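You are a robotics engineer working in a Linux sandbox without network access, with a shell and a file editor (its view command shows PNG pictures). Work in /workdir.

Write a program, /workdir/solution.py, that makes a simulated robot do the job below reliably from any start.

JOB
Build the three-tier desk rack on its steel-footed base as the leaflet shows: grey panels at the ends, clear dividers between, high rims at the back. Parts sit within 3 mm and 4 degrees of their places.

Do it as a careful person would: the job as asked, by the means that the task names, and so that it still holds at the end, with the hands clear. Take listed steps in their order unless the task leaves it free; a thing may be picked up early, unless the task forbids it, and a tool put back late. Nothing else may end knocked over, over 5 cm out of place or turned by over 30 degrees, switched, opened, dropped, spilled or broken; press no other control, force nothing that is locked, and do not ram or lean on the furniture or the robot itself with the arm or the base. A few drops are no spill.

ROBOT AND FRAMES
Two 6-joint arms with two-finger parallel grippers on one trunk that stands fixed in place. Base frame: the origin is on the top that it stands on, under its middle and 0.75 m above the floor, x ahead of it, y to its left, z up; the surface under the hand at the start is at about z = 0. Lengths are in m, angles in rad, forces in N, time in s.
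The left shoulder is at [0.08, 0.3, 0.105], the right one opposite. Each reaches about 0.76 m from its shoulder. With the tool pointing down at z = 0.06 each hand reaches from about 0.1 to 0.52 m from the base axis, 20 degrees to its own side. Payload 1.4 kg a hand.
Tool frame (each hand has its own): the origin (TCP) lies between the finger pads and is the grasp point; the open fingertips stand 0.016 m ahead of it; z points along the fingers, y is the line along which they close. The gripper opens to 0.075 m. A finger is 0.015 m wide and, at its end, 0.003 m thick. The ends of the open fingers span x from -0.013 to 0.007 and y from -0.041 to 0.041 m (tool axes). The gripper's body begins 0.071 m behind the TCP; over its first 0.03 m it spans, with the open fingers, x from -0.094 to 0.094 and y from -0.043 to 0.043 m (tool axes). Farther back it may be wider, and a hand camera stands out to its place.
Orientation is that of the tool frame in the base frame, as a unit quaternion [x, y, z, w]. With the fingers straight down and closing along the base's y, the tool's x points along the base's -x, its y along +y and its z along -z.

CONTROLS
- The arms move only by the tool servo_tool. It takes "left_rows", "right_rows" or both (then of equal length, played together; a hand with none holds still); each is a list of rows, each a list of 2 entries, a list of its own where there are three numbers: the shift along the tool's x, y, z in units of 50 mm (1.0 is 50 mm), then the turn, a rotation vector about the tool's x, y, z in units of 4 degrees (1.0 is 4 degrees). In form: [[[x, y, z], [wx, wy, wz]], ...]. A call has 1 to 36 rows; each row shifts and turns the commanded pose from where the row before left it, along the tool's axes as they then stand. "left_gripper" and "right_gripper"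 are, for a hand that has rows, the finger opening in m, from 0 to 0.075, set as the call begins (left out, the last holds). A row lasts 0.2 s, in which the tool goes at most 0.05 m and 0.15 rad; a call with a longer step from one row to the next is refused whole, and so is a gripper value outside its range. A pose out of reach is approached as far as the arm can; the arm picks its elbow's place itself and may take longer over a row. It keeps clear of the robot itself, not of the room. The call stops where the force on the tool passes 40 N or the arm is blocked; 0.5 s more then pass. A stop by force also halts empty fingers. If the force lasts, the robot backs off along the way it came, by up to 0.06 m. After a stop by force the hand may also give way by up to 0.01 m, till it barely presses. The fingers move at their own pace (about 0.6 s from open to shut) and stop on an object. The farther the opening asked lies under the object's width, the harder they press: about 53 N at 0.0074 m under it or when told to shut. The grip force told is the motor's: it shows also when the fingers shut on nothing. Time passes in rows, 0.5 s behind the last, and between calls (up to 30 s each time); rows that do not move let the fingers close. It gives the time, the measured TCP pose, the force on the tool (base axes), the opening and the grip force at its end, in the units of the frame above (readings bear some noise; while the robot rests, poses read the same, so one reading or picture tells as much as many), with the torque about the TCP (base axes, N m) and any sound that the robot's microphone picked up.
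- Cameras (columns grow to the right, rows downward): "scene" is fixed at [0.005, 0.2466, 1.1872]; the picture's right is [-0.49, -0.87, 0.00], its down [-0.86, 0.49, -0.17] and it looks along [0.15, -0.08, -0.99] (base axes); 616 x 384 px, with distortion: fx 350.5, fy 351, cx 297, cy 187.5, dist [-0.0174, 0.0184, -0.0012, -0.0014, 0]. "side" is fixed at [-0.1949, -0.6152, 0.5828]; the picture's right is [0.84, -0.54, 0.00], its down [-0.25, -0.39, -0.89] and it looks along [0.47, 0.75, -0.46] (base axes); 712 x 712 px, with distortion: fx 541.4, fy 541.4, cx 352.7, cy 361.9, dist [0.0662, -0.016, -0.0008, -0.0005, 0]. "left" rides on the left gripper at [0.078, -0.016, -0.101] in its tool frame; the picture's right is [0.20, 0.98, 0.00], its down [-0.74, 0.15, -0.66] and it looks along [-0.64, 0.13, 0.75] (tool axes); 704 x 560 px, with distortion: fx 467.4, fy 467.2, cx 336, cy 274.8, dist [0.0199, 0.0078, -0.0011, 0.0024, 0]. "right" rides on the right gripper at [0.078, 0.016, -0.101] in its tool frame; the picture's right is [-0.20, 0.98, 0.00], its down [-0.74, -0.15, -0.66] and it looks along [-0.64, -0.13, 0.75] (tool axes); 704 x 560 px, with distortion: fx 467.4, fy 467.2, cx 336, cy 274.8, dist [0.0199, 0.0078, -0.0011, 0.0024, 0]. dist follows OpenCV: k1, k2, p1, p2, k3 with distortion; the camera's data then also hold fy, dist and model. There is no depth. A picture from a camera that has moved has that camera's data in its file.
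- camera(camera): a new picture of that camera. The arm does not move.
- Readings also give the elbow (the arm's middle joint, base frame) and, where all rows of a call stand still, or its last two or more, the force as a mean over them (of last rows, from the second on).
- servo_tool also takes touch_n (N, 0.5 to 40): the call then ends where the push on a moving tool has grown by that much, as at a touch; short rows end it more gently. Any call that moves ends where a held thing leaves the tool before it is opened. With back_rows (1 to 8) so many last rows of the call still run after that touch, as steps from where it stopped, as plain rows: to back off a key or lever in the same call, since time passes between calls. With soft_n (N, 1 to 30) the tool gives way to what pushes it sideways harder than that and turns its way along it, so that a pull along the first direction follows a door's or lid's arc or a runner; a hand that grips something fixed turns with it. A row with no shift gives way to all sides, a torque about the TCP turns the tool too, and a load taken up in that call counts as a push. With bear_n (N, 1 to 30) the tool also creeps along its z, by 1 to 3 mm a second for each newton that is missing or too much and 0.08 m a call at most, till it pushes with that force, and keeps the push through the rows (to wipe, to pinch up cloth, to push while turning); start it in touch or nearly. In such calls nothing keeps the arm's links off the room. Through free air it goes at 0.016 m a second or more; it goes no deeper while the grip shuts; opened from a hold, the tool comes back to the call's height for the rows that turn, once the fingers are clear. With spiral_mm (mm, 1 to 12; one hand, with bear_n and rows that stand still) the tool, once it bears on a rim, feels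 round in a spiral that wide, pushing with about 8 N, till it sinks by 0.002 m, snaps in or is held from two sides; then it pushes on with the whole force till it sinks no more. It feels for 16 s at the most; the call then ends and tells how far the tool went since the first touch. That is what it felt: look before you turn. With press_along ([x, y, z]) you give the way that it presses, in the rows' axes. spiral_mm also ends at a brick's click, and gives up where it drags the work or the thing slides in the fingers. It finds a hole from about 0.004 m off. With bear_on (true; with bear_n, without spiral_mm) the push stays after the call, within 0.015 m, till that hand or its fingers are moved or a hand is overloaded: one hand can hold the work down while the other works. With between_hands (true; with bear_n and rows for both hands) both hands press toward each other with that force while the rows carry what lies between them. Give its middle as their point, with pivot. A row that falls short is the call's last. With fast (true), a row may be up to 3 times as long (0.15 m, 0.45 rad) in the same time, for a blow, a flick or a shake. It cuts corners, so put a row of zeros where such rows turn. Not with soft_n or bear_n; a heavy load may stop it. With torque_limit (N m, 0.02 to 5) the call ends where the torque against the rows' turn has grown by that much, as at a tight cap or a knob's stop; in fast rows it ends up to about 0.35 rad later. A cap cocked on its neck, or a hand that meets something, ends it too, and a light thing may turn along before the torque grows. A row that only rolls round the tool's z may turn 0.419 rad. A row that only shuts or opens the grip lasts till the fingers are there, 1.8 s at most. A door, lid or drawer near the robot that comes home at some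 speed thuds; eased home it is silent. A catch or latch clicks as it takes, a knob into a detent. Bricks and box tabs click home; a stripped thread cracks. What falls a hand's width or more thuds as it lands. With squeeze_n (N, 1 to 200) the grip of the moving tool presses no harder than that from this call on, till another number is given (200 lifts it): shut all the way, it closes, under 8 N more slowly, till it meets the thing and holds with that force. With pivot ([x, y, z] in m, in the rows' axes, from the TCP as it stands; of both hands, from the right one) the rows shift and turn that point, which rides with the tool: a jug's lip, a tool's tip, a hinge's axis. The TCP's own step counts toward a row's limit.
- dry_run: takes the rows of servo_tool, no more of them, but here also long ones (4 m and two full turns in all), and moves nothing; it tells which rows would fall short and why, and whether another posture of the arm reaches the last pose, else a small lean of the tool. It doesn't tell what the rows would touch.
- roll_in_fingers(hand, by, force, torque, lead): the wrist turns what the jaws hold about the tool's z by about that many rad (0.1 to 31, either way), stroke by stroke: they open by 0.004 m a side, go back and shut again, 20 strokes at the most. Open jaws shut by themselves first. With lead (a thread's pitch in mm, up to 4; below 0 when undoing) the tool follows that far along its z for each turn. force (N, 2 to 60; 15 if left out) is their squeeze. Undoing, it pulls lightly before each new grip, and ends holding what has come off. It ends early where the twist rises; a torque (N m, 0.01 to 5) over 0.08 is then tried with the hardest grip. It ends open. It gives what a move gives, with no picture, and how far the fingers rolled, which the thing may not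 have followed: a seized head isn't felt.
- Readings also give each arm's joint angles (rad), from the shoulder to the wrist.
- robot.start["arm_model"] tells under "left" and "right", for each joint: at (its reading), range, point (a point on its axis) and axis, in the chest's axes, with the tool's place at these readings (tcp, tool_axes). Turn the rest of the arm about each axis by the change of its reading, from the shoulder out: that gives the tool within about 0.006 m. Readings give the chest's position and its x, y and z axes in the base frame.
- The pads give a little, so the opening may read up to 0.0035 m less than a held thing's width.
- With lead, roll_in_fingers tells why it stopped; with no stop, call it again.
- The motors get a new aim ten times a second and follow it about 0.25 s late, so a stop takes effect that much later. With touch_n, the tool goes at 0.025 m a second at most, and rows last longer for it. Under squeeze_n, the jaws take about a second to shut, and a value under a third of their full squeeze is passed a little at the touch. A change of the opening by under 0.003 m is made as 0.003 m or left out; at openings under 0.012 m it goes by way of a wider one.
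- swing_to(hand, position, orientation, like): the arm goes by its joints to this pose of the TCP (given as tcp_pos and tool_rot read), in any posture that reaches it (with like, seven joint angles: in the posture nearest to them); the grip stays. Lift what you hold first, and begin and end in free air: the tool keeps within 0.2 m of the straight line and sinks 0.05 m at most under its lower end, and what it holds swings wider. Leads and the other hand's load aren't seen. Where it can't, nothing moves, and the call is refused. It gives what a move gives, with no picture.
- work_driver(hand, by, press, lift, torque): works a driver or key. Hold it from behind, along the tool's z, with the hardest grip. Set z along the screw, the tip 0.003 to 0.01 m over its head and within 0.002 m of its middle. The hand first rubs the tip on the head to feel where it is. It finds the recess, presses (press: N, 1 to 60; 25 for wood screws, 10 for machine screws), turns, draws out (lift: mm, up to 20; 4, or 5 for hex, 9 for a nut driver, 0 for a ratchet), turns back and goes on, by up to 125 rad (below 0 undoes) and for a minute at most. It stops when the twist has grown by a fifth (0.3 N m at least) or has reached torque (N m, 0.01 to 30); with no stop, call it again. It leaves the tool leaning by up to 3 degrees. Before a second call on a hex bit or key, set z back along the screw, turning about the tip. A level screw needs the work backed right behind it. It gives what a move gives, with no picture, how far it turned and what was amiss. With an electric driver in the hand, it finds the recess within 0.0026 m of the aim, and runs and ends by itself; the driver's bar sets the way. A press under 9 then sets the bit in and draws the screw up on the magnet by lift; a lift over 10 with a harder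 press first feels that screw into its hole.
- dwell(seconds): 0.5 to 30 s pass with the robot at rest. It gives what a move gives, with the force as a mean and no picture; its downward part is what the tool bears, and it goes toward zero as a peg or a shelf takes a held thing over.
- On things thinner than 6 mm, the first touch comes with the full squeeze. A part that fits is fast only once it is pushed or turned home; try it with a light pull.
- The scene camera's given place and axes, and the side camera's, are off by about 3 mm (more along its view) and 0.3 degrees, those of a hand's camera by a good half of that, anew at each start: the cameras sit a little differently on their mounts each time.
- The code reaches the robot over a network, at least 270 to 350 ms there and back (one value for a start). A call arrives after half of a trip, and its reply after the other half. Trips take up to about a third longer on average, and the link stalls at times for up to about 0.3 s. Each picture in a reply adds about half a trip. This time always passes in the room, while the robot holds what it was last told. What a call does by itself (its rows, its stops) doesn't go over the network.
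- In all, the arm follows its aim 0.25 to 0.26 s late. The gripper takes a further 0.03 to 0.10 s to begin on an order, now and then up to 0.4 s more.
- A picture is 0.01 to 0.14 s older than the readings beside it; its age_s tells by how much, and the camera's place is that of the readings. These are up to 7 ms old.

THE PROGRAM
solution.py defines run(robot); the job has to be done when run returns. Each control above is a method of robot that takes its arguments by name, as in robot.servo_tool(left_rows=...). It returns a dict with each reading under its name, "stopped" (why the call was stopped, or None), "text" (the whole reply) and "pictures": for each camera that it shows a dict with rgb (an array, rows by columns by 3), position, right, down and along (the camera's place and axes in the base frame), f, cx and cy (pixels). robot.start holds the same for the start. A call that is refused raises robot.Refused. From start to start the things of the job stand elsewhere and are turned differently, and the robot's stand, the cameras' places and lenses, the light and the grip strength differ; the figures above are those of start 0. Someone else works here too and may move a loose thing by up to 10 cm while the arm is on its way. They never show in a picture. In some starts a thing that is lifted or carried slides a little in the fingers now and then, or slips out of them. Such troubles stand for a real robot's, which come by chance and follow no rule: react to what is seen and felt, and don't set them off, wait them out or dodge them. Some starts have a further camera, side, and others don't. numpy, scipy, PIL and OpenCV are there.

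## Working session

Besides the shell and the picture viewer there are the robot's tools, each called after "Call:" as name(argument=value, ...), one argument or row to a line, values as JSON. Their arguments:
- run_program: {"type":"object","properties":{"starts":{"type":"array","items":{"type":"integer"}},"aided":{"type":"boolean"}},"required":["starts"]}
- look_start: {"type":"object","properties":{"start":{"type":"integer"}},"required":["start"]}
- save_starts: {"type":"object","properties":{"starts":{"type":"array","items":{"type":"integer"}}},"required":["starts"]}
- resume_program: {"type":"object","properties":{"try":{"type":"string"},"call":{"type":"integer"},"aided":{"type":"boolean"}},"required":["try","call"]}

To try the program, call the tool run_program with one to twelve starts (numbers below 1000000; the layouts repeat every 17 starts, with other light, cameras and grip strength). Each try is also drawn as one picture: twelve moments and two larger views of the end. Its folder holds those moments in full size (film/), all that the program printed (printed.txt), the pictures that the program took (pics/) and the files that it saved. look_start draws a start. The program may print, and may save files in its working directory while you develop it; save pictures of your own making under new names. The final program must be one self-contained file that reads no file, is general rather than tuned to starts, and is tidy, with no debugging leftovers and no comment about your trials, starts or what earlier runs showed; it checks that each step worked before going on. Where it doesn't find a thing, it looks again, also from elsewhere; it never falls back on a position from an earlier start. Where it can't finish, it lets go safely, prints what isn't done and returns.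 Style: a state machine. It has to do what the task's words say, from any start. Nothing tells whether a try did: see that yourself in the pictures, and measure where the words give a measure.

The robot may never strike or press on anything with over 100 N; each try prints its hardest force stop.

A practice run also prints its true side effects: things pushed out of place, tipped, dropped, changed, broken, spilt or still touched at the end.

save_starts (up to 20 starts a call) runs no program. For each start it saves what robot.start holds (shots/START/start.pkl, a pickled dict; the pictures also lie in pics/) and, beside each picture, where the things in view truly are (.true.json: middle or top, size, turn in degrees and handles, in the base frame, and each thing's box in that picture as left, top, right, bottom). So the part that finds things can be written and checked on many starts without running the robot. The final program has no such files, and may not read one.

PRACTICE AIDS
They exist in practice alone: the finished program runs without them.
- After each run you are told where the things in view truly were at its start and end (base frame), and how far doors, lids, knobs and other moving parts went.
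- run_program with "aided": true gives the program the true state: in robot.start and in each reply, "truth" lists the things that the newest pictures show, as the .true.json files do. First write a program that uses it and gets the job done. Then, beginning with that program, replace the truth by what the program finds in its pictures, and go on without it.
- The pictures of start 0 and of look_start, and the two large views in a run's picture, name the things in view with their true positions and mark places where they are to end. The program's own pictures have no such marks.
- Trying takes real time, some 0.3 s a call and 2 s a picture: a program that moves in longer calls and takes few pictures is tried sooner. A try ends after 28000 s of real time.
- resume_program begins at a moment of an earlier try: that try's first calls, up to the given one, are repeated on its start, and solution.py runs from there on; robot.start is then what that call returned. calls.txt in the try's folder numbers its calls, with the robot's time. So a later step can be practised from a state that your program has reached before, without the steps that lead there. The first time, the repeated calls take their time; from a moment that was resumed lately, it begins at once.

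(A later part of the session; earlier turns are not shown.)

```bash
cd /workdir; cat src/e_arm.py src/f_route.py
```

```text
# ---------------------------------------------------------------- moving one arm

WIDE_OPEN = 0.075
PLAY = np.array([0.007, 0.013, 0.0155, 0.0135, 0.011, 0.0105])
BACKLASH = np.array([0.4, 0, 0, 0, 0.1, 0]) * DEG
STIFFNESS = np.array([80, 80, 80, 20, 10, 10])
LINK_MASSES = [(1, 1.2, (0, 0, 0.13)), (2, 1.0, (-0.04, 0, 0.12)), (3, 0.45, (0.02, 0, -0.04)),
               (4, 0.4, (0, 0, -0.02)), (6, 0.6, (-0.035, 0, -0.085))]
WEIGHTS = {PANEL: (0.06, (0, 0, 0)), SHELF: (0.2, (0, 0.005, 0.02)), BASE: (0.65, (0, 0, 0))}
OFFSET_SIGMA = np.array([2, 2, 3, 3, 3, 3]) * DEG
SAG_SIGMA = np.array([0.01, 0.1, 0.2, 1, 1, 1]) * DEG
SLACK_SIGMA = np.array([0.25, 0.2, 0.2, 0.3, 0.3, 0.3]) * DEG
TYPICAL_JOINTS = np.array([(pan, *rest, 0, 0) for pan in (-0.7, 0.7)
                           for rest in ((0.1, 2, 1.1), (0.9, 1.2, 1))])


def weight_torques(root, joints, masses):
    poses, torque = link_poses(root, joints), np.zeros(6)
    for link, mass, centre in masses:
        point = carry(poses[link], [centre])[0]
        for j in range(min(link + 1, 6)):
            moment = np.cross(point - poses[j][:3, 3], -9.8 * mass * Z)
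            torque[j] += moment @ poses[j][:3, :3] @ AXES[j]
    return torque


class Arm:
    """One arm. Its true joint angles are the read ones plus an offset, a sag under weight, a
    backlash and a slack that changes as it moves; the read ones trail the aim by some play."""

    def __init__(self, world, side):
        self.world, self.side, self.nominal, start = world, side, ROOTS[side], world.robot.start
        self.root = Thing(world, "root", None, self.nominal, sigmas(6, 1))
        self.slot, self.errors = world.enlist(self, 18), np.zeros(18)
        world.reset(self.slot, np.r_[OFFSET_SIGMA, SAG_SIGMA, SLACK_SIGMA])
        self.play, self.load = PLAY.copy(), None
        self.bias, self.way, self.lag = np.zeros((3, 6))
        for self.read in TYPICAL_JOINTS:
            world.narrow((adjoint(frame(-self.where()[:3, 3])) @ self.sensitivity())[:3], 0.025)
        tool = frame(start[f"{side}_tcp_pos"],
                     Rotation.from_quat(start[f"{side}_tool_rot"]).as_rotvec())
        self.mount = inv(tool) @ camera_pose(start["pictures"][side])
        self.read = solve_joints(self.nominal, tool)
        self.width, self.opening = start[f"{side}_width"], WIDE_OPEN
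        self.aim, self.adrift = self.read.copy(), True

    @property
    def other(self):
        return next(arm for arm in self.world.arms.values() if arm is not self)

    def payload(self):
        if self.load is None:
            return []
        mass, centre = WEIGHTS[self.load.shape]
        return [(6, mass, carry(self.load.pose, [centre])[0])]

    def error_terms(self, joints):
        sag = np.diag(weight_torques(self.nominal, joints, LINK_MASSES + self.payload()))
        return np.c_[np.eye(6), sag, np.eye(6)]

    def joints(self):
        return self.read + self.lag + self.error_terms(self.read) @ self.errors

    def tool(self, joints):
        return tool_pose(self.root.pose, joints)

    def solve(self, tool):
        return solve_joints(self.root.pose, tool)

    def leeway(self, joints):
        """How far true joint angles are from the nearest limit."""
        read = joints - (self.joints() - self.read)
        return np.minimum(read - USEFUL_LOW, HIGH - read).min(-1)

    def where(self):
        return self.tool(self.joints())

    def sensitivity(self):
        rates = self.root.sensitivity()
        rates[:, self.slot] = (joint_twists(self.root.pose, self.joints())
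                               @ self.error_terms(self.read))
        return rates

    def nudge(self, change):
        self.errors += change

    def balls(self, joints, opening=None):
        hand = hand_balls(self.mount, self.width if opening is None else opening)
        return np.concatenate([place_balls(pose, local) for pose, local in
                               zip(link_poses(self.root.pose, joints), LINK_BALLS + [hand])], -2)

    def moved_to(self, read):
        """Takes a new reading; the farther the arm went, the less is known of its slack."""
        step = abs(read - self.read)
        kept = np.exp(-np.minimum(step, 0.02) * 10 - norm(step) * 2)
        slack, covariance = slice(self.slot.start + 12, self.slot.stop), self.world.covariance
        covariance[slack, :] *= kept[:, None]
        covariance[:, slack] *= kept
        covariance[slack, slack] += np.diag((1 - kept ** 2) * SLACK_SIGMA ** 2)
        self.errors[12:] *= kept
        self.lag = np.clip(self.lag - (read - self.read), -BACKLASH, BACKLASH)
        self.read = read

    def take(self, reply, passed=()):
        angles = np.array(reply[f"{self.side}_joint angles"])[[0, 1, 3, 4, 5, 6]]
        self.width = reply[f"{self.side}_width"]
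        stopped = reply["stopped"] or "out of reach" in reply["text"]
        for read in () if stopped else passed:
            self.moved_to(read)
        self.moved_to((angles - [0, 0, 0, 0, np.pi / 2, 0]) * READ_SIGN[self.side])
        if stopped:
            self.aim, self.adrift = self.read.copy(), True
            raise Trouble(f"the {self.side} arm stopped: {reply['stopped'] or 'out of reach'}")

    def send(self, aims, rest=1, passed=()):
        """Plays joint aims as rows of the tool, and some still rows after them."""
        rows, last = [], tool_pose(self.nominal, self.aim)
        for aim in aims:
            aim = np.clip(aim, LOW + 0.012, HIGH - 0.012)
            step = twist(inv(last) @ tool_pose(self.nominal, aim))
            count = int(max(norm(step[:3]) / 0.045, norm(step[3:]) / 0.14)) + 1
            for pose in tool_pose(self.nominal, np.linspace(self.aim, aim, count + 1)[1:]):
                step, last = twist(inv(last) @ pose), pose
                rows.append([(step[:3] / 0.05).tolist(), (step[3:] / (4 * DEG)).tolist()])
            self.aim = aim
        rows += [[[0, 0, 0], [0, 0, 0]]] * rest
        for i in range(0, len(rows), 36):
            reply = self.world.robot.servo_tool(**{f"{self.side}_rows": rows[i:i + 36],
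                                                   f"{self.side}_gripper": self.opening})
            self.take(reply, passed if i + 36 >= len(rows) else ())

    def anchor(self):
        """Makes the robot's commanded pose known again."""
        pose = tool_pose(self.nominal, self.aim)
        self.adrift, self.way, self.bias = False, np.zeros(6), np.zeros(6)
        try:
            self.take(self.world.robot.swing_to(
                hand=self.side, position=pose[:3, 3].tolist(),
                orientation=Rotation.from_matrix(pose[:3, :3]).as_quat().tolist()))
        except self.world.robot.Refused:
            self.adrift = True

    def follow(self, path, rest=1, learn=True):
        """Moves through true joint angles, taking up the play wherever a joint turns back."""
        aims, reads, last, way, lag = [], [], self.read + self.lag, self.way, self.lag
        for joints in path:
            link = joints - self.error_terms(joints) @ self.errors
            moves = abs(link - last) > 0.0012
            self.way = np.where(moves, np.sign(link - last), self.way)
            last, lag = np.where(moves, link, last), np.where(moves, -self.way * BACKLASH, lag)
            droop = weight_torques(self.nominal, joints, self.payload()) / STIFFNESS
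            reads.append(link - lag)
            aims.append(link - lag - droop + self.bias + self.way * self.play)
        small = norm(reads[-1] - self.read) < 0.1
        self.send(aims, rest, () if small else reads[:-3])
        if learn:
            miss = np.clip(reads[-1] - self.read, -0.03, 0.03) * (0.9 if small else 0.5)
            share = 0.5 * (small & (way * self.way < 0))
            self.play = np.clip(self.play + share * miss * self.way, 0.004, 0.025)
            self.bias = np.clip(self.bias + (1 - share) * miss, -0.06, 0.06)

    def line(self, goal, step=0.01):
        """Joint angles along the straight way from where the tool is to a pose."""
        start = self.where()
        change = twist(inv(start) @ goal)
        count = int(max(norm(change[:3]), 0.25 * norm(change[3:])) / step) + 1
        path = self.solve(start @ untwist(np.outer(np.arange(1, count + 1) / count, change)))
        if self.leeway(path).min() < -0.05:
            raise Trouble(f"the {self.side} arm cannot reach")
        return path

    def settle(self, goal, within=0.001, tries=4, step=0.01):
        """Goes straight to a pose, and corrects till the readings agree."""
        for _ in range(tries):
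            self.follow(self.line(goal, step))
            miss = twist(inv(self.where()) @ goal)
            if max(norm(miss[:3]), 0.12 * norm(miss[3:])) < within:
                break

    def set_fingers(self, opening, rows=3):
        self.opening = opening
        self.send([], rows)


# ---------------------------------------------------------------- keeping clear

MARGIN = 0.025
JOINT_COST = np.array([1.5, 1.5, 1.2, 0.8, 0.8, 0.6])
TRAY_BALLS = np.vstack([balls((-0.14, y, z), (0.14, y, z), 0.013, 14) for y, z in
                        ((-0.041, 0.013), (0, 0.013), (0.041, 0.013), (0.041, 0.037))])
LOAD_BALLS = {
    PANEL: np.vstack([balls((0, -0.042, z), (0, 0.042, z), 0.005, 7) for z in (-0.045, 0, 0.045)]
                     + [balls((0, y, -0.03), (0, y, 0.03), 0.005, 5) for y in (-0.042, 0.042)]),
    SHELF: TRAY_BALLS,
    BASE: TRAY_BALLS * [1.03, 1.1, 1.2, 1] - [0, 0, 0.01, 0],
}
FOOT_PLATES = np.array([[(0.02, y - 0.105, 0), (0.1, y + 0.105, 0.008)] for y in (-0.3, 0.3)])
LOOKOUT = np.array([0, -0.6, 1.65, 1.35, -0.2, 1.7])
MIRROR = {"left": np.ones(6), "right": np.array([-1, 1, 1, 1, -1, -1])}


def ball_gaps(first, second):
    first, second = np.float32(first), np.float32(second)
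    apart = first[..., :, None, :3] - second[..., None, :, :3]
    apart = np.sqrt(np.einsum("...i,...i", apart, apart))
    return (apart - first[..., :, None, 3] - second[..., None, :, 3]).min((-1, -2))


def box_gaps(spheres, solids):
    """Least gap between each set of balls and solids, given as (boxes, pose)."""
    gap = np.ones(spheres.shape[:-2])
    centres, radii = np.float32(spheres[..., :3]), np.float32(spheres[..., 3])
    for boxes, pose in solids:
        local = carry(np.float32(inv(pose)), centres)
        for low, high in np.float32(boxes):
            out = np.maximum(np.maximum(low - local, local - high), 0)
            gap = np.minimum(gap, (np.sqrt(np.einsum("...i,...i", out, out)) - radii).min(-1))
    return gap


def table_points(world):
    """Points that surely lie over the table: the arms' feet and the corners of the things."""
    corners = [carry(thing.where(), thing.corners()) for thing in world.things]
    return np.vstack(corners + [FOOT_PLATES.reshape(-1, 3) * [1, 0.85, 1]])[:, :2]


def surroundings(world, without=()):
    """Solids to keep clear of: the things, the arms' feet, and walls round the work area."""
    across = table_points(world)[:, 1]
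    walls = np.array([[(0.7, -2, -1), (2, 2, 2)], [(-2, max(0.66, across.max() + 0.15), -1), (2, 2, 2)],
                      [(-2, -2, -1), (2, min(-0.66, across.min() - 0.15), 2)]])
    return [(np.r_[walls, FOOT_PLATES], np.eye(4))] + [
        (thing.shape.boxes + 0.008 * (thing.shape is LEAFLET) * np.array([[-1], [1]]), thing.where())
        for thing in world.things if thing not in without]


def clearance(arm, joints, solids, opening, load=None, others=POLE_BALLS[:6]):
    """Least gap from an arm and its load, (shape, pose in the hand), to anything else."""
    spheres = arm.balls(joints, opening)
    trunk, hand = spheres[..., :8, :], spheres[..., LINK_COUNT - 6:, :]
    if load:
        held = place_balls(arm.tool(joints) @ load[1], LOAD_BALLS[load[0]])
        hand, spheres = np.concatenate([hand, held], -2), np.concatenate([spheres, held], -2)
    free = spheres[..., 3:, :]
    return np.min([box_gaps(free, solids), (hand[..., 2] - hand[..., 3]).min(-1),
                   ball_gaps(hand[..., ::2, :], trunk), ball_gaps(free[..., ::2, :], others)], 0)


def coarse_balls(arm, joints):
    spheres = arm.balls(joints)
    return np.vstack([spheres[:LINK_COUNT], spheres[LINK_COUNT::3] + [0, 0, 0, 0.006]])


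def present_clearance(arm):
    """A function that gives an arm's clearance among things as they stand now."""
    solids = surroundings(arm.world, [arm.load])
    others = np.vstack([POLE_BALLS, coarse_balls(arm.other, arm.other.joints())])
    load = arm.load and (arm.load.shape, arm.load.pose)
    return lambda joints: clearance(arm, joints, solids, max(arm.width, arm.opening), load, others)


def stopovers(arm, start, goal, rise, tilt, count=400):
    """Random joint angles near the way between two postures, up to so much higher."""
    rng = arm.world.rng
    share = np.clip(rng.uniform(-0.5, 1.5, (count, 1)), 0, 1)
    joints = start + (goal - start) * share
    if tilt > 0.5:
        joints += rng.normal(0, tilt / 2, (count, 6)) * rng.random((count, 1))
    tools = arm.tool(joints)
    size = rng.random((count, 1)) ** 2 * (0.3 + rise * 3)
    turn = size * rng.normal(0, [tilt, tilt, 1], (count, 3))
    shift = size * rng.normal(0, [0.16, 0.16, 0], (count, 3)) + rise * rng.random((count, 1)) * Z
    moved = frame(turn=turn) @ tools
    moved[:, :3, 3] = tools[:, :3, 3] + shift
    return arm.solve(moved)


def route(arm, start, goal, gaps, low=False):
    """Corners of a clear way through joint space, from a roadmap that is checked as needed."""
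    ends = np.array([start, goal])
    end_gaps, end_points = gaps(ends), arm.tool(ends)[:, :3, 3]

    def clear(joints, margin):
        away = norm(arm.tool(joints)[:, None, :3, 3] - end_points, axis=-1)
        return gaps(joints) > np.minimum(margin, (end_gaps - 0.003 + 0.15 * away).min(1))

    def passable(i, j):
        count = int(norm((nodes[i] - nodes[j]) * JOINT_COST) / 0.04) + 3
        return clear(np.linspace(nodes[i], nodes[j], count), margin).all()

    stages = [(0.12, 0.4, MARGIN), (0.2, 0.8, MARGIN), (0.2, 0.8, 0.6 * MARGIN)]
    for rise, tilt, margin in [(0.01, 0, 0.012), (0.06, 0.1, 0.015)] * low + stages:
        nodes = ends
        if passable(0, 1):
            return ends
        nodes = stopovers(arm, start, goal, rise, tilt)
        nodes = nodes[arm.leeway(nodes) > 0.04]
        nodes = np.vstack([ends, nodes[clear(nodes, margin + 0.002)][:130]])
        cost = norm((nodes[:, None] - nodes) * JOINT_COST, axis=-1) ** 1.3 + 0.15
        cost[0, 1] = cost[1, 0] = 0
        checked = set()
        for _ in range(120):
            total, before = dijkstra(cost, indices=0, return_predecessors=True)
            if np.isinf(total[1]):
                break
            chain = [1]
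            while chain[0] != 0:
                chain.insert(0, before[chain[0]])
            for i, j in zip(chain, chain[1:]):
                if (i, j) not in checked and not passable(i, j):
                    cost[i, j] = cost[j, i] = 0
                    break
                checked.add((i, j))
            else:
                i = 0
                while i < len(chain) - 2:
                    if passable(chain[i], chain[i + 2]):
                        del chain[i + 1]
                    else:
                        i += 1
                return nodes[chain]
    return None


def lookout(arm, pan):
    """A raised posture; the pan counts outward."""
    return (LOOKOUT + [pan, 0, 0, 0, 0, 0]) * MIRROR[arm.side]


def travel(arm, goal, make_room=True):
    """Moves an arm to true joint angles by a clear way; the other arm yields if it has to."""
    if arm.adrift:
        arm.anchor()
    low = arm.load is not None and arm.load.shape is BASE
    near = ball_gaps(coarse_balls(arm, goal), coarse_balls(arm.other, arm.other.joints())) < 0.04
    corners = None if near else route(arm, arm.joints(), goal, present_clearance(arm), low)
    if corners is None and make_room:
        travel(arm.other, lookout(arm.other, 0.5), False)
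        corners = route(arm, arm.joints(), goal, present_clearance(arm), low)
    if corners is None:
        raise Trouble(f"no clear way for the {arm.side} arm")
    path = []
    for a, b in zip(corners, corners[1:]):
        count = int(abs((b - a) * JOINT_COST).max() / (0.08 if arm.load else 0.14)) + 2
        share = np.arange(1, count + 1)[:, None] / count
        path += list(a + (b - a) * (share - 0.11 * np.sin(2 * np.pi * share)))
    arm.follow(path, rest=2)


# ---------------------------------------------------------------- where to look from

def blur_of(world, picture, eye, thing):
    """How far off a thing's corners might still be after a picture from that pose."""
    outline = Outline(picture, *world.staging(eye, [thing]))
    jacobian = outline.jacobian()
    covariance = inv(jacobian.T * outline.weight @ jacobian / 4 + np.diag(sigmas(4, 3) ** -2.0))
    rates = [adjoint(frame(-corner))[:3] for corner in thing.corners()]
    return np.sqrt(np.mean([np.trace(rate @ covariance @ rate.T) for rate in rates]))


def viewpoint(arm, things, avoid=None, count=12000):
    """Joint angles from which an arm's camera measures the things best, and their cost."""
    world, rng = arm.world, arm.world.rng
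    points = np.vstack([carry(thing.where(), thing.corners()) for thing in things])
    aside = frame(turn=np.c_[rng.uniform(0.1, 0.35, count), rng.uniform(-0.2, 0.2, count),
                             np.zeros(count)])
    eyes = (frame(points.mean(0)) @ about(Z, rng.uniform(-np.pi, np.pi, count))
            @ about(X, -rng.uniform(95, 175, count) * DEG) @ about(Z, rng.normal(np.pi, 0.9, count))
            @ frame(-np.outer(rng.uniform(0.22, 0.6, count), Z)) @ inv(aside))
    joints = arm.solve(eyes @ inv(arm.mount))
    lens, now = world.lenses[arm.side], arm.joints()
    world.cover(lens, world.cameras[arm.side].where(), alone=True)
    good = np.flatnonzero(arm.leeway(joints) > 0.1)
    seen = carry(inv(eyes[good]), points)
    inside = (lens.lookup(lens.robot_depth, lens.project(seen)) > 0.15).mean(1)
    effort = norm((joints[good] - now) * JOINT_COST, axis=1)
    good = good[np.argsort(seen[..., 2].mean(1) - inside + 0.04 * effort)[:300]]
    choices = np.vstack([now, joints[good]])
    choices = choices[present_clearance(arm)(choices) > MARGIN + 0.01]
    if avoid is not None:
        choices = choices[ball_gaps(arm.balls(choices)[:, ::2], avoid) > 2 * MARGIN]
    best = None, np.inf
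    for choice in np.r_[choices[:8], choices[8::4][:14]]:
        eye = arm.tool(choice) @ arm.mount
        world.cover(lens, eye)
        cost = np.mean([blur_of(world, lens, eye, thing) for thing in things])
        cost *= 0.8 if (choice == now).all() else 1 + 0.06 * norm((choice - now) * JOINT_COST)
        best = min(best, (choice, cost), key=lambda item: item[1])
    return best
```

```bash
cd /workdir; cat src/g_plan.py dev/dbg.py
```

```text
# ---------------------------------------------------------------- choosing grips and places

def pinches(point, turn, leans, back=0.0):
    """Grips on an upright plate, from either side, with the fingers leaning in its plane."""
    return np.array([frame(point, (turn + flip) * Z) @ frame(-back * np.sin(lean * DEG) * X, -lean * DEG * Y)
                     @ DOWN for lean in leans for flip in (0, np.pi)])


def lean_of(grips):
    return np.arccos(-grips[..., 2, 2])


PANEL_GRIPS = pinches((0, 0, 0.026), np.pi / 2, range(-20, 61, 10), 0.034)
RIM_GRIPS = np.r_[pinches((0, 0.049, 0.0465), 0, (-20, -10, 0, 10, 20, 30, 36, 42)),
                  pinches((0, 0.049, 0.045), 0, (48, 55), 0.058)]
END_GRIPS = np.concatenate([pinches((x, 0, 0.046), np.pi / 2, (0, 20, 40)) for x in (-0.1478, 0.1478)])
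GRIPS = {PANEL: PANEL_GRIPS, SHELF: np.r_[RIM_GRIPS, END_GRIPS], BASE: RIM_GRIPS[:12]}
HANDICAPS = {shape: 0.03 * lean_of(grips) + np.minimum(2 * abs(grips[:, 0, 3]), 0.12)
             for shape, grips in GRIPS.items()}
RACK_OUTLINE = np.array([[(-0.15, -0.052, -0.3), (0.15, 0.052, 0.05)],
                         [(-0.128, -0.046, 0), (0.128, 0.046, 0.11)]])
HALF_TURN = about(Z, np.pi)
OPENING = 0.028
HOVER = 0.036
AMPLE, ENOUGH = 0.3, 0.14


class Move:
    """One arm takes a thing by a grip and sets it at a place on a support (None: the table)."""

    def __init__(self, thing, arm, grip, place, support, quality):
        self.thing, self.arm, self.grip = thing, arm, grip
        self.place, self.support, self.quality = place, support, quality

    def target(self):
        return self.support.where() @ self.place if self.support else self.place


def ease(arm, shape, poses, solids=None, trays=None):
    """For each pose of a part and each grip: the leeway of the joints at it and over it, and
    with solids also the room for the arm, as a number on the same scale. `trays` are the
    poses of racks that are yet to be built under the part."""
    tools = poses[..., None, :, :] @ GRIPS[shape]
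    joints, above = arm.solve(tools), arm.solve(lift(tools, HOVER))
    quality = np.minimum(np.minimum(arm.leeway(joints), arm.leeway(above)), AMPLE)
    if shape is SHELF:
        quality[..., len(RIM_GRIPS):] -= 9 * (poses[..., 2, 3:] > 0.05)
    near = quality > 0
    if solids is not None and near.any():
        gaps = clearance(arm, joints[near], solids, OPENING)
        if trays is not None:
            frames = np.broadcast_to(inv(trays)[..., None, :, :], tools.shape)[near]
            links = arm.balls(joints[near])[:, :LINK_COUNT]
            links[..., :3] = carry(frames, links[..., :3])
            gaps = np.minimum(gaps, box_gaps(links, [(RACK_OUTLINE, np.eye(4))]) - 0.008)
        quality[near] = np.minimum(quality[near], 35 * (gaps - 0.001))
    return np.maximum(quality, -1) - HANDICAPS[shape]


def eases(world, shape, *arguments):
    """The same for both arms, along the last but one axis."""
    quality = np.stack([ease(arm, shape, *arguments) for arm in world.arms.values()], -2)
    if shape is PANEL:
        quality = np.maximum(quality[..., ::2], quality[..., 1::2]).repeat(2, -1)
    return quality


def best(quality):
    return quality.max((-1, -2))


def pick_eases(world, thing):
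    return eases(world, thing.shape, thing.where(), surroundings(world, [thing]))


def move_for(world, thing, quality, place, support=None):
    """The move with the best of the arms and grips."""
    side, index = np.unravel_index(quality.argmax(), quality.shape)
    move = Move(thing, world.arms[SIDES[side]], GRIPS[thing.shape][index], place, support,
                quality.max())
    if thing.shape is PANEL:
        solids, flips = surroundings(world, [thing]), [np.eye(4), HALF_TURN]
        pair = slice(index // 2 * 2, index // 2 * 2 + 2)
        at_pick, at_place = ease(move.arm, PANEL, np.array([thing.where(), move.target()]), solids)[:, pair]
        move.grip = PANEL_GRIPS[pair][at_pick.argmax()]
        move.place = place @ flips[at_pick.argmax() ^ at_place.argmax()]
    return move


def free_places(world, thing, count, gone=(), around=None):
    """Random poses for a tray on the table, clear of everything else; and their gaps."""
    rng, points = world.rng, table_points(world)
    if around is None:
        spots = np.c_[rng.uniform(points.min(0), points.max(0), (10 * count, 2)),
                      rng.uniform(-np.pi, np.pi, 10 * count)]
    else:
        spots = np.c_[around[:, :2, 3], heading(around)][rng.integers(len(around), size=3 * count)]
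        spots += rng.normal(0, [0.012, 0.012, 0.1], spots.shape)
    height = np.full(len(spots), -thing.corners()[0, 2])
    poses = frame(np.c_[spots[:, :2], height], np.outer(spots[:, 2], Z)) if count else np.zeros((0, 4, 4))
    hull = ConvexHull(points).equations
    outside = carry(poses, thing.corners()[::2])[..., :2] @ hull[:, :2].T + hull[:, 2]
    poses = poses[outside.max((1, 2)) < 0.01]
    spheres = place_balls(poses, LOAD_BALLS[BASE][:42])
    trunks = np.vstack([POLE_BALLS[:1]] + [np.r_[root[:2, 3], 0.02, 0.05] for root in ROOTS.values()])
    gaps = np.minimum(box_gaps(spheres, surroundings(world, [thing, *gone])), ball_gaps(spheres, trunks))
    return poses[gaps > 0.016][:count], gaps[gaps > 0.016][:count]


def apart(first, second):
    """For two stacks of poses: whether trays there would leave room between them."""
    spine = balls((-0.11, 0, 0), (0.11, 0, 0), 0.082, 4)
    return ball_gaps(place_balls(first, spine)[:, None], place_balls(second, spine)) > 0


def toil(thing, poses):
    """A small cost for taking a tray far, or turning it far."""
    now = thing.where()
    return (0.25 * norm(poses[:, :2, 3] - now[:2, 3], axis=1)
            + 0.015 * abs(wrap(heading(poses) - heading(now))))


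def matching(quality, greys, ends):
    """Given quality[..., panel, seat]: the best worst case, and who goes where in it."""
    worst, pairs = np.full(quality.shape[:-2], AMPLE), []
    for kind in (True, False):
        panels, seats = np.flatnonzero(np.equal(greys, kind)), np.flatnonzero(np.equal(ends, kind))
        orders = np.array(list(itertools.permutations(panels, len(seats))), int)
        if len(seats):
            chosen = quality[..., orders, seats]
            merit = chosen.min(-1) + 0.01 * chosen.mean(-1)
            worst = np.minimum(worst, merit.max(-1))
            pairs += list(zip(np.moveaxis(orders[merit.argmax(-1)], -1, 0), seats))
    return worst, pairs


class Sites:
    """Rates poses for the base by how well the arms would reach all parts of the rack."""

    def __init__(self, world, base, shelves, panels):
        self.world, self.base, self.greys = world, base, [panel.grey for panel in panels]
        self.panel_picks = np.array([pick_eases(world, panel) for panel in panels])
        self.base_pick, self.solids = pick_eases(world, base), surroundings(world, [base])
        self.supply = {}
        for (i, shelf), tier in itertools.product(enumerate(shelves), (0, 1)):
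            gone = [base] + shelves * tier
            poses, _ = free_places(world, shelf, 600, gone)
            pick = pick_eases(world, shelf)
            there = eases(world, SHELF, poses, surroundings(world, gone + [shelf]))
            there = np.minimum(best(np.minimum(pick, there))[:, None, None], there)
            useful = np.unique(np.argsort(-there, 0)[:6])
            self.supply[i, tier] = pick, poses[useful], np.float32(there[useful])

    def rate(self, poses, solids):
        tiers = np.array([np.eye(4), NEXT_TIER, NEXT_TIER @ NEXT_TIER])
        seats = (tiers[:2, None] @ SEATS).reshape(6, 4, 4)
        trays = poses[:, None] @ tiers[:2]
        at_seats = eases(self.world, PANEL, poses[:, None] @ seats, solids, trays.repeat(3, 1))
        at_tiers = eases(self.world, SHELF, trays @ NEXT_TIER, solids, trays)
        panels, _ = matching(best(np.minimum(self.panel_picks[:, None], at_seats[:, None])),
                             self.greys, [True, False, True] * 2)
        merit = {}
        for (i, tier), (pick, places, there) in self.supply.items():
            staged = np.where(apart(poses, places)[..., None, None], there, -9).max(1)
            merit[i, tier] = np.maximum(best(np.minimum(pick, at_tiers[:, tier])),
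                                        best(np.minimum(staged, at_tiers[:, tier])) - 0.04)
        shelves = np.array([[merit[0, 0], merit[1, 1]], [merit[1, 0], merit[0, 1]]])
        steps = np.concatenate([shelves, np.array([[panels]] * 2)], 1)
        sight = np.max([norm(poses[:, :2, 3] - root[:2, 3], axis=1) for root in ROOTS.values()], 0)
        return (steps.min(1) + 0.8 * steps.mean(1)).max(0) - 0.4 * np.maximum(sight - 0.55, 0)

    def reach(self, poses, solids):
        return np.minimum(self.base_pick, eases(self.world, BASE, poses, solids))

    def rate_moved(self, poses, gaps, solids):
        return (self.rate(poses, solids) - toil(self.base, poses) - 2 * np.maximum(0.035 - gaps, 0)
                - 2 * np.maximum(0.15 - best(self.reach(poses, solids)), 0))

    def move(self, least_gain):
        """The move to a better site, or None if the base stands well enough."""
        poses, gaps = free_places(self.world, self.base, 5000)
        for solids, keep, count in ((None, 200, 0), (self.solids, 14, 200), (self.solids, 4, 100),
                                    (self.solids, 1, 0)):
            merits = self.rate_moved(poses, gaps, solids)
            order = np.argsort(-merits)
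            cells = np.c_[poses[order, :2, 3] / 0.03, heading(poses[order]) / 0.25].round()
            leaders = order[np.sort(np.unique(cells, axis=0, return_index=True)[1])[:keep]]
            more, more_gaps = free_places(self.world, self.base, count, around=poses[leaders])
            poses, gaps = np.r_[poses[leaders], more], np.r_[gaps[leaders], more_gaps]
        if merits.max() < self.rate(self.base.where()[None], self.solids)[0] + least_gain:
            return None
        return move_for(self.world, self.base, self.reach(poses[0], self.solids), poses[0])


def next_panel(world, panels, tray, free_seats, more_tiers):
    """The move for one of a tray's free seats that leaves good moves for all later ones."""
    seats = np.array([SEATS[i] for i in free_seats] + list(NEXT_TIER @ SEATS) * more_tiers)
    ends = [i != 1 for i in free_seats] + [True, False, True] * more_tiers
    picks = np.array([pick_eases(world, panel) for panel in panels])
    quality = np.minimum(picks[:, None], eases(world, PANEL, tray.where() @ seats, surroundings(world)))
    _, pairs = matching(best(quality), [panel.grey for panel in panels], ends)
    i, j = min((pair for pair in pairs if pair[1] < len(free_seats)),
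               key=lambda pair: quality[pair].max())
    return move_for(world, panels[i], quality[i, j], seats[j], tray)


def next_shelf(world, shelves, tray):
    """The move that sets a shelf on the rack, or first somewhere better for taking it."""
    tiers = np.array([NEXT_TIER, NEXT_TIER @ NEXT_TIER])[:len(shelves)]
    at_tiers = eases(world, SHELF, tray.where() @ tiers, surroundings(world))
    picks = np.array([pick_eases(world, shelf) for shelf in shelves])
    direct = best(np.minimum(picks[:, None], at_tiers))
    good = min(ENOUGH, best(at_tiers[0]) - 0.03)
    merit = (direct[:, 0] > good) + direct[:, 0] + (direct[::-1, -1] > good) * (len(shelves) - 1)
    i = merit.argmax()
    if direct[i, 0] > good:
        return move_for(world, shelves[i], np.minimum(picks[i], at_tiers[0]), NEXT_TIER, tray)
    poses, gaps = free_places(world, shelves[i], 4000)
    for solids in (None, surroundings(world, [shelves[i]])):
        there = eases(world, SHELF, poses, solids)
        first, second = np.minimum(picks[i], there), np.minimum(there, at_tiers[0])
        merit = (np.minimum(best(first), best(second)) - 0.4 * toil(shelves[i], poses)
                 - 3 * np.maximum(0.04 - gaps, 0))
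        leaders = np.argsort(-merit)[:150]
        poses, gaps, first = poses[leaders], gaps[leaders], first[leaders]
    return move_for(world, shelves[i], first[0], poses[0])


# ======================== development only
import pickle, time, os, builtins
np.set_printoptions(precision=4, suppress=True, linewidth=200)
_log = open("log.txt", "w") if os.path.basename(os.getcwd()) not in ("dev", "workdir") else None
_t0 = time.time()
def log(*a): builtins.print(*a, file=_log, flush=True)
def mmdeg(v): return "[%s | %s]" % (" ".join("%5.1f" % x for x in v[:3] * 1000), " ".join("%5.2f" % x for x in v[3:] / DEG))
class Spy:
    def __init__(s, robot): s.robot, s.start, s.Refused, s.n, s.rec, s.truth, s.time = robot, robot.start, robot.Refused, 0, [], robot.start.get("truth"), 0
    def __getattr__(s, name):
        def call(**k):
            s.n += 1
            r = getattr(s.robot, name)(**k); s.last = r
            if r.get("truth"): s.truth = r["truth"]
            s.time = r.get("time_s", s.time)
            s.rec.append((name, k, {a: b if a != "pictures" else {n: dict(d, rgb=int(d["rgb"].sum())) for n, d in b.items()} for a, b in r.items()}))
            extra = [l for l in r["text"].split("\n") if name != "camera" and not l.startswith(("time_s", "left_", "right_", "chest", "left joints", "right joints"))]
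            if extra: log("   #%d %s |" % (s.n, name), *extra)
            return r
        return call
    def dump(s):
        if _log: pickle.dump((s.start, s.rec), open("rec.pkl", "wb"))
def draw(world, picture, tag):
    eye = world.cameras[picture.name].where()
    im = (np.clip(picture.rgb[:, :, ::-1] / 200., 0, 1) ** .6 * 255).astype(np.uint8)
    im[picture.robot_depth < 9] = im[picture.robot_depth < 9] * [1, .8, .8]
    for thing in world.things:
        o = Outline(picture, *world.staging(eye, [thing]))
        if len(o.points):
            for u, k in zip(o.pixels, o.search(1)[2]): cv2.circle(im, tuple(int(x) for x in u * 16), 9, (0, 255, 0) if k > .4 else (0, 0, 255), -1, cv2.LINE_AA, 4)
    if picture.name in SIDES: im = np.ascontiguousarray(im[::-1, ::-1])
    cv2.putText(im, "%d %s" % (world.robot.n, tag), (5, 18), 0, .6, (0, 255, 255), 2)
    os.makedirs("ov", exist_ok=True); cv2.imwrite("ov/%03d_%s.jpg" % (world.robot.n, picture.name), im, [1, 88])
_fit = World.fit
def fit_logged(self, picture, things, *a, **k):
    t = time.time(); f = _fit(self, picture, things, *a, **k)
    log("   #%d fit %-5s %-10s x%d score %.2f sup %4.0f/%4.0f d %s %.1fs" % (self.robot.n, picture.name, things[0].name, len(things), f.score, f.support, f.expected, mmdeg(twist(inv(f.guess) @ f.pose)), time.time() - t))
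    return f
World.fit = fit_logged
_follow = Arm.follow
def follow_logged(self, path, *a, **k):
    _follow(self, path, *a, **k)
    T = self.tool(path[-1]); W = self.where(); e = twist(inv(T) @ W); e = np.r_[T[:3, :3] @ e[:3], T[:3, :3] @ e[3:]]
    r = self.world.robot.last
    log("   #%d t%.0f %s n%d at %s miss %s dq %s F %s w %.4f" % (self.world.robot.n, self.world.robot.time, self.side[0], len(path), W[:3, 3].round(4), mmdeg(e), ((self.joints() - path[-1]) * 1000).round().astype(int), r[self.side + "_contact_force"], self.width))
Arm.follow = follow_logged
def from_truth(world, truth):
    def pose(t, z): return frame([*t["centre"][:2], z], Z * t["yaw"] * DEG)
    by = lambda n: [t for t in truth if n in t["name"]]
    s = sigmas([1, 1, .3], [.1, .1, .6])
    base = world.add("base", BASE, pose(by("base")[0], FOOT / 1000), sigmas([1, 1, 1], [.1, .1, .6]))
    shelves = [world.add("shelf%d" % i, SHELF, pose(t, 0), s) for i, t in enumerate(by("shelf"))]
    world.add("leaflet", LEAFLET, pose(by("leaflet")[0], 0), sigmas([3, 3, 2], [.5, .5, .6]))
    c = np.mean([t["centre"] for t in by("grey")], 0)
    holder = world.add("holder", HOLDER, frame([c[0], c[1], 0], -Z * np.pi / 2), s)
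    panels = [world.add("panel%d" % i, PANEL, p, sigmas([.7, .7, .3], [.4, .8, .4]), holder) for i, p in enumerate(HOLDER_PLACES)]
    for i, p in enumerate(panels): p.grey = i not in (1, 4)
    return base, shelves, holder, panels
_route = route
def route(arm, start, goal, gaps, low=False):
    t = time.time(); r = _route(arm, start, goal, gaps, low)
    if r is None or len(r) > 2: log("   route %s corners %s gaps %s goal %s %.1fs" % (arm.side, None if r is None else len(r), (gaps(np.array([start, goal])) * 1000).round(), goal.round(2), time.time() - t))
    return r
```

```bash
cd /workdir; cat dev/e5.py dev/e7.py dev/fake.py dev/t24.py dev/t20.py dev/replay.py dev/mont.py dev/lay.py; ls runs; cat shots/0/pics/*scene*.true.json | head -c 3000
```

```text
def look(world, side, groups, tag):
    p = world.picture(side)
    for g in groups: world.see(p, g)
    draw(world, p, tag); return p
def tr(spy, name): log("   truth", [(t["centre"], t["yaw"], t["tilt"]) for t in spy.truth if name in t["name"]])
def run(robot):
    spy = Spy(robot); world = World(spy); base, shelves, holder, panels = from_truth(world, spy.truth)
    L, R = world.arms["left"], world.arms["right"]
    try:
        R.opening = 0.026
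        R.anchor(); R.set_fingers(0.026)
        for g in (holder.family(), [base], holder.family(), [base]):
            t = time.time(); q, c = viewpoint(R, g[:1] if len(g) == 1 else g[1::2]); log("view", q, c, time.time() - t)
            travel(R, q); look(world, "right", [g, [base] if len(g) > 1 else holder.family()], "view"); log("errors", R.errors / DEG)
        for k, (panel, slot, pitch) in enumerate(((panels[0], 2, 0.), (panels[1], 1, 0.3), (panels[2], 0, 0.45))):
            log("=== panel", k)
            grip = frame([0, 0, 0.049 - 0.024], Z * np.pi / 2) @ about(Y, -pitch) @ DOWN
            travel(R, solve_joints("right", lift(panel.where() @ grip, 0.065)))
            look(world, "right", [holder.family(), [panel]], "over")
            R.settle(lift(panel.where() @ grip, 0.046), 0.0015)
            look(world, "right", [holder.family(), [panel]], "close")
            R.settle(panel.where() @ grip, 0.0015)
            look(world, "right", [holder.family(), [panel]], "down")
            log("rel", mmdeg(twist(inv(panel.where() @ grip) @ R.where())))
            R.set_fingers(0, 5); log("width", R.width)
            held = inv(R.where()) @ panel.where(); e = twist(grip @ held); log("held", mmdeg(e)); e[[0, 4, 5]] = 0
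            panel.put(inv(grip) @ untwist(e), sigmas([.3, 1.5, 1.5], [1, .4, .4]), R); R.load = panel
            look(world, "right", [[panel]], "shut")
            R.follow(R.line(lift(R.where(), 0.03), 0.005), learn=False); look(world, "right", [[panel]], "lifted")
            R.follow(R.line(lift(R.where(), 0.03), 0.01), learn=False)
            place = frame([SLOTS[2 - slot if False else slot] / 1000, 0, 0.0277 + 0.049])
            flips = [place, place @ about(Z, np.pi)]
            place = max(flips, key=lambda p: leeway(solve_joints("right", lift(base.where() @ p @ grip, 0.03))))
            goal = lambda h: lift(base.where() @ place, h) @ inv(panel.pose)
            travel(R, solve_joints("right", goal(0.035)))
            for h in (0.035, 0.012, 0.004, 0.004):
                R.settle(goal(h), 0.0007)
                look(world, "right", [[base], [panel]], "hover %.3f" % h); tr(spy, "panel" if k != 1 else "divider")
                log("off", mmdeg(twist(inv(base.where() @ place) @ panel.where())), "doubt", mmdeg(world.doubt(panel, base)), "in hand", mmdeg(twist(grip @ panel.pose)))
            for h in (-0.004, -0.012, -0.02, -0.028, -0.036):
                R.follow(R.line(goal(h), 0.004), learn=False); panel.loosen(sigmas([0, .5, .5], [.5, 0, 0]))
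                look(world, "right", [[base], [panel]], "push %.3f" % h); tr(spy, "panel" if k != 1 else "divider")
                log("off", mmdeg(twist(inv(base.where() @ place) @ panel.where())))
            R.follow([R.joints()], learn=False); R.set_fingers(0.026)
            panel.put(inv(base.where()) @ panel.where(), sigmas(1, 1.5), base); R.load = None
            look(world, "right", [[base], [panel]], "open"); tr(spy, "panel" if k != 1 else "divider")
            R.follow(R.line(lift(R.where(), 0.06), 0.01), learn=False)
            look(world, "right", [[base], [panel]], "away"); log("placed", mmdeg(twist(inv(place) @ panel.pose)))
            log("errors", R.errors / DEG, "play", R.play, "bias", R.bias, "mount", mmdeg(twist(inv(R.mount) @ world.cameras["right"].pose)))
        spy.camera(camera="side")
    finally:
        spy.dump(); log("real", time.time() - _t0)
LOOKOUT = np.array([0, -0.6, 1.65, 1.35, -0.2, 1.7])
MIRROR = {"left": np.ones(6), "right": np.array([-1, 1, 1, 1, -1, -1])}
def lookout(arm, pan): return (LOOKOUT + [pan, 0, 0, 0, 0, 0]) * MIRROR[arm.side]
def run(robot):
    spy = Spy(robot); world = World(spy)
    try:
        for arm in world.arms.values():
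            arm.anchor()
            a = np.array([0, -0.25, 1.65, 1.35, 0, 0])
            arm.follow(np.linspace(arm.joints(), a, 10)[1:], 0)
            for pan in (-0.5, 0.4, 1.2) if arm.side == "left" else (-0.6, 0.3):
                travel(arm, lookout(arm, pan)); world.picture(arm.side)
        for name in world.cameras:
            if name not in SIDES: world.picture(name)
    finally:
        spy.dump(); log("real", time.time() - _t0)
# kinematic stand-in for the robot: catches Python errors and planning failures without the simulator
import pickle,sys,os,json,glob
os.chdir('/workdir/dev')
exec(open('/workdir/solution.py').read())
class F:
    Refused=type('Refused',(Exception,),{})
    def __init__(s,n):
        s.start=pickle.load(open(f'/workdir/shots/{n}/start.pkl','rb'));th={}
        for f in glob.glob(f'/workdir/shots/{n}/pics/*.true.json'):
            for t in json.load(open(f))['things']: th[(t['name'],tuple(t['centre']))]=t
        s.start['truth']=list(th.values());s.r=dict(s.start,text='time_s');s.rows=0
        s.T={h:frame(s.start[h+'_tcp_pos'],Rotation.from_quat(s.start[h+'_tool_rot']).as_rotvec()) for h in SIDES}
        s.m={h:inv(s.T[h])@camera_pose(s.start['pictures'][h]) for h in SIDES};s.q={h:solve_joints(ROOTS[h],s.T[h]) for h in SIDES}
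    def step(s,h):
        c=solve_joints(ROOTS[h],s.T[h]);assert np.minimum(c-LOW,HIGH-c).min()>0,c
        s.q[h]=np.clip(s.q[h],c-PLAY,c+PLAY);q=s.q[h]*READ_SIGN[h];s.r[h+'_joint angles']=[q[0],q[1],0,q[2],q[3],q[4]+np.pi/2,q[5]]
    def servo_tool(s,**k):
        for h in SIDES:
            for a,b in k.get(h+'_rows',[]):
                assert norm(a)<=1 and norm(b)*4*DEG<=.15
                s.T[h]=s.T[h]@frame(np.array(a)*.05,np.array(b)*4*DEG);s.step(h);s.rows+=1;s.r['time_s']+=.2
            if h+'_gripper' in k: s.r[h+'_width']=max(k[h+'_gripper'],.0057)
        s.r['time_s']+=1;return dict(s.r)
    def swing_to(s,hand,position,orientation): s.T[hand]=frame(position,Rotation.from_quat(orientation).as_rotvec());s.step(hand);return dict(s.r)
    def dry_run(s,**k): return dict(text='time_s',stopped=None)
    def camera(s,camera):
        d=dict(s.start['pictures'][camera]);d['rgb']=d['rgb']*0
        if camera in SIDES: T=tool_pose(ROOTS[camera],s.q[camera])@s.m[camera];d.update(position=T[:3,3],right=T[:3,0],down=T[:3,1],along=T[:3,2])
        return dict(pictures={camera:d},text='time_s',stopped=None)
if __name__=='__main__':
    draw=lambda *a:None
    class Fit:
        def __init__(s,picture,parts,guess,covariance,screens,rng):
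            o=Outline(picture,parts,guess,screens);J=o.jacobian();s.pose=s.guess=guess;s.prior=inv(covariance);s.expected=o.weight.sum();s.support=.8*s.expected;s.score=.8*(s.expected>8);s.information=J.T*o.weight@J/8
    run(F(sys.argv[1]))
from fake import *
for n in range(int(sys.argv[1]),17,2):
    spy=Spy(F(n));w=World(spy);base,shelves,holder,panels=from_truth(w,spy.truth);t=time.time()
    f=lambda T:'(%.2f %.2f %4.0f)'%(*T[:2,3],heading(T)/DEG)
    S=Sites(w,base,shelves,panels);m=S.move(.03);line='%2d %s R%.2f'%(n,f(base.pose),S.rate(m.place[None],S.solids)[0]/1.8)
    if m: line+=' -> %s %s %.2f'%(f(m.place),m.arm.side[0],m.quality);base.pose=m.place
    line+=' %.0fs |'%(time.time()-t);tray=base
    for tier in (0,1):
        free=[0,1,2]
        while free:
            m=next_panel(w,panels,tray,free,1-tier);k=int(np.argmin(abs(np.array(SLOTS)/1000-m.place[0,3])));free.remove(k);panels.remove(m.thing);m.thing.put(m.place,sigmas(1,1),tray)
            line+=' %s%d %.2f'%(m.arm.side[0],np.round(np.degrees(np.arccos(-m.grip[2,2]))),m.quality)
        for _ in range(3):
            m=next_shelf(w,shelves,tray);m.thing.put(m.place,sigmas(1,1),m.support)
            line+=' [%s%d %.2f%s]'%(m.arm.side[0],np.round(np.degrees(np.arccos(-m.grip[2,2]))),m.quality,('' if m.support else ' stage')+(' gx%d'%(abs(m.grip[0,3])*1000) if abs(m.grip[0,3])>.01 else ''))
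            if m.support: tray=m.thing;shelves.remove(tray);break
    print(line,'%.0fs'%(time.time()-t),flush=True)
from replay import *
import builtins
np.set_printoptions(precision=1)
out={}
for d in sorted(glob.glob('../runs/009_*'))[int(sys.argv[1])::2]:
    R=Replay(d)
    if len(R.rec)<10: continue
    spy=Spy(R);w=World(spy);base,shelves,holder,panels=from_truth(w,alltruth(R));tag=d.split('start')[1]
    print('==',tag)
    os.makedirs('tmp'+tag,exist_ok=True);os.chdir('tmp'+tag)
    while R.i<len(R.rec):
        n,k,r=R.rec[R.i]
        if n=='camera':
            p=w.picture(k['camera'])
            if p.name in SIDES:
                w.see(p,[base]+shelves+holder.family()+[w.things[3]],.35)
            draw(w,p,tag)
        else:
            w.arms[k['hand'] if n=='swing_to' else 'left' if 'left_rows' in k else 'right'].take(getattr(spy,n)(**k))
    os.chdir('..')
    for a in w.arms.values(): print(a.side,a.errors[:6]/DEG,'root',mmdeg(twist(inv(a.nominal)@a.root.pose)),'tool',mmdeg(twist(inv(tool_pose(a.nominal,a.read))@a.where())))
# feeds a recorded try back to the current solution.py
import pickle,sys,os,json,glob
os.chdir('/workdir/dev')
exec(open('/workdir/solution.py').read())
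class Replay:
    Refused=type('Refused',(Exception,),{})
    def __init__(s,d):
        d=os.path.abspath(d);s.start,s.rec=pickle.load(open(d+'/rec.pkl','rb'));s.i=0
        s.files=[f for f in sorted(glob.glob(d+'/pics/*.png')) if '/000_' not in f];s.k=0
    def __getattr__(s,name):
        def call(**k):
            if s.i>=len(s.rec): raise SystemExit('recording over')
            n,kk,r=s.rec[s.i];s.i+=1
            assert n==name,(s.i,n,name)
            r=dict(r)
            if r.get('pictures'):
                P={}
                for c,d in r['pictures'].items():
                    rgb=cv2.imread(s.files[s.k])[:,:,::-1];s.k+=1;assert int(rgb.sum())==d['rgb'];P[c]=dict(d,rgb=rgb)
                r['pictures']=P
            return r
        return call
def alltruth(R):
    th={}
    for r in [R.start]+[x[2] for x in R.rec]:
        for t in r.get('truth') or []: th[(t['name'],tuple(t['centre']))]=t
    return list(th.values())
import sys
from PIL import Image, ImageDraw
# usage: mont.py out cols scale rot files...
out=sys.argv[1]; cols=int(sys.argv[2]); sc=float(sys.argv[3]); rot=int(sys.argv[4]); fs=sys.argv[5:]
ims=[]
for f in fs:
    i=Image.open(f).convert('RGB')
    if rot: i=i.rotate(rot,expand=True)
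    i=i.resize((int(i.width*sc),int(i.height*sc)),Image.LANCZOS)
    ImageDraw.Draw(i).text((4,4),'/'.join(f.split('/')[-3:]),fill=(255,255,0)); ims.append(i)
w=max(i.width for i in ims);h=max(i.height for i in ims)
W=Image.new('RGB',(w*cols,h*((len(ims)+cols-1)//cols)))
for j,i in enumerate(ims): W.paste(i,((j%cols)*w,(j//cols)*h))
W.save(out)
import json,glob,numpy as np
def layout(s):
    th={}
    for f in glob.glob(f'/workdir/shots/{s}/pics/*.true.json'):
        for t in json.load(open(f))['things']: th[(t['name'],tuple(t['centre']))]=t
    o={}
    for k in sorted(th): t=th[k]; o.setdefault(t['name'],[]).append((t['centre'][0],t['centre'][1],np.radians(t['yaw'])))
    return o
002_start3
003_start3
004_start9
005_start14
006_start5
007_start9
008_start6
008_start8
009_start35
009_start36
009_start37
009_start39
009_start41
009_start43
009_start44
009_start45
009_start47
009_start48
009_start50
{"time_s": 0.0, "things": [{"name": "rack base", "centre": [0.241, 0.207, 0.029], "size": [0.31, 0.114, 0.058], "yaw": 101.0, "tilt": 0, "foot_top_z": [0.0, 0.058], "box": [238, 139, 319, 222]}, {"name": "grey end panel", "centre": [0.243, -0.015, 0.055], "size": [0.006, 0.091, 0.098], "yaw": -90.0, "tilt": 0, "foot_top_z": [0.006, 0.104], "box": [322, 129, 340, 160]}, {"name": "clear rack divider", "centre": [0.243, -0.059, 0.055], "size": [0.006, 0.091, 0.098], "yaw": -90.0, "tilt": 0, "foot_top_z": [0.006, 0.104], "box": [333, 122, 352, 155]}, {"name": "grey end panel", "centre": [0.243, -0.103, 0.055], "size": [0.006, 0.091, 0.098], "yaw": -90.0, "tilt": 0, "foot_top_z": [0.006, 0.104], "box": [344, 117, 364, 149]}, {"name": "black rack shelf", "centre": [0.147, 0.57, 0.025], "size": [0.3, 0.104, 0.05], "yaw": -71.0, "tilt": 0, "foot_top_z": [0.0, 0.05], "box": [143, 213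, 235, 305]}, {"name": "grey end panel", "centre": [0.243, -0.147, 0.055], "size": [0.006, 0.091, 0.098], "yaw": -90.0, "tilt": 0, "foot_top_z": [0.006, 0.104], "box": [355, 110, 375, 143]}, {"name": "clear rack divider", "centre": [0.243, -0.191, 0.055], "size": [0.006, 0.091, 0.098], "yaw": -90.0, "tilt": 0, "foot_top_z": [0.006, 0.104], "box": [366, 104, 386, 136]}, {"name": "grey end panel", "centre": [0.243, -0.235, 0.055], "size": [0.006, 0.091, 0.098], "yaw": -90.0, "tilt": 0, "foot_top_z": [0.006, 0.104], "box": [376, 97, 398, 130]}, {"name": "black rack shelf", "centre": [0.452, 0.531, 0.025], "size": [0.3, 0.104, 0.05], "yaw": 40.0, "tilt": 0, "foot_top_z": [0.0, 0.05], "box": [111, 143, 208, 203]}, {"name": "leaflet", "centre": [0.491, -0.133, 0.133], "size": [0.42, 0.193, 0.265], "yaw": -80.0, "tilt": 0, "foot_top_z": [0.0, 0.265], "box": [261, -15, 384, 131]}]}
```

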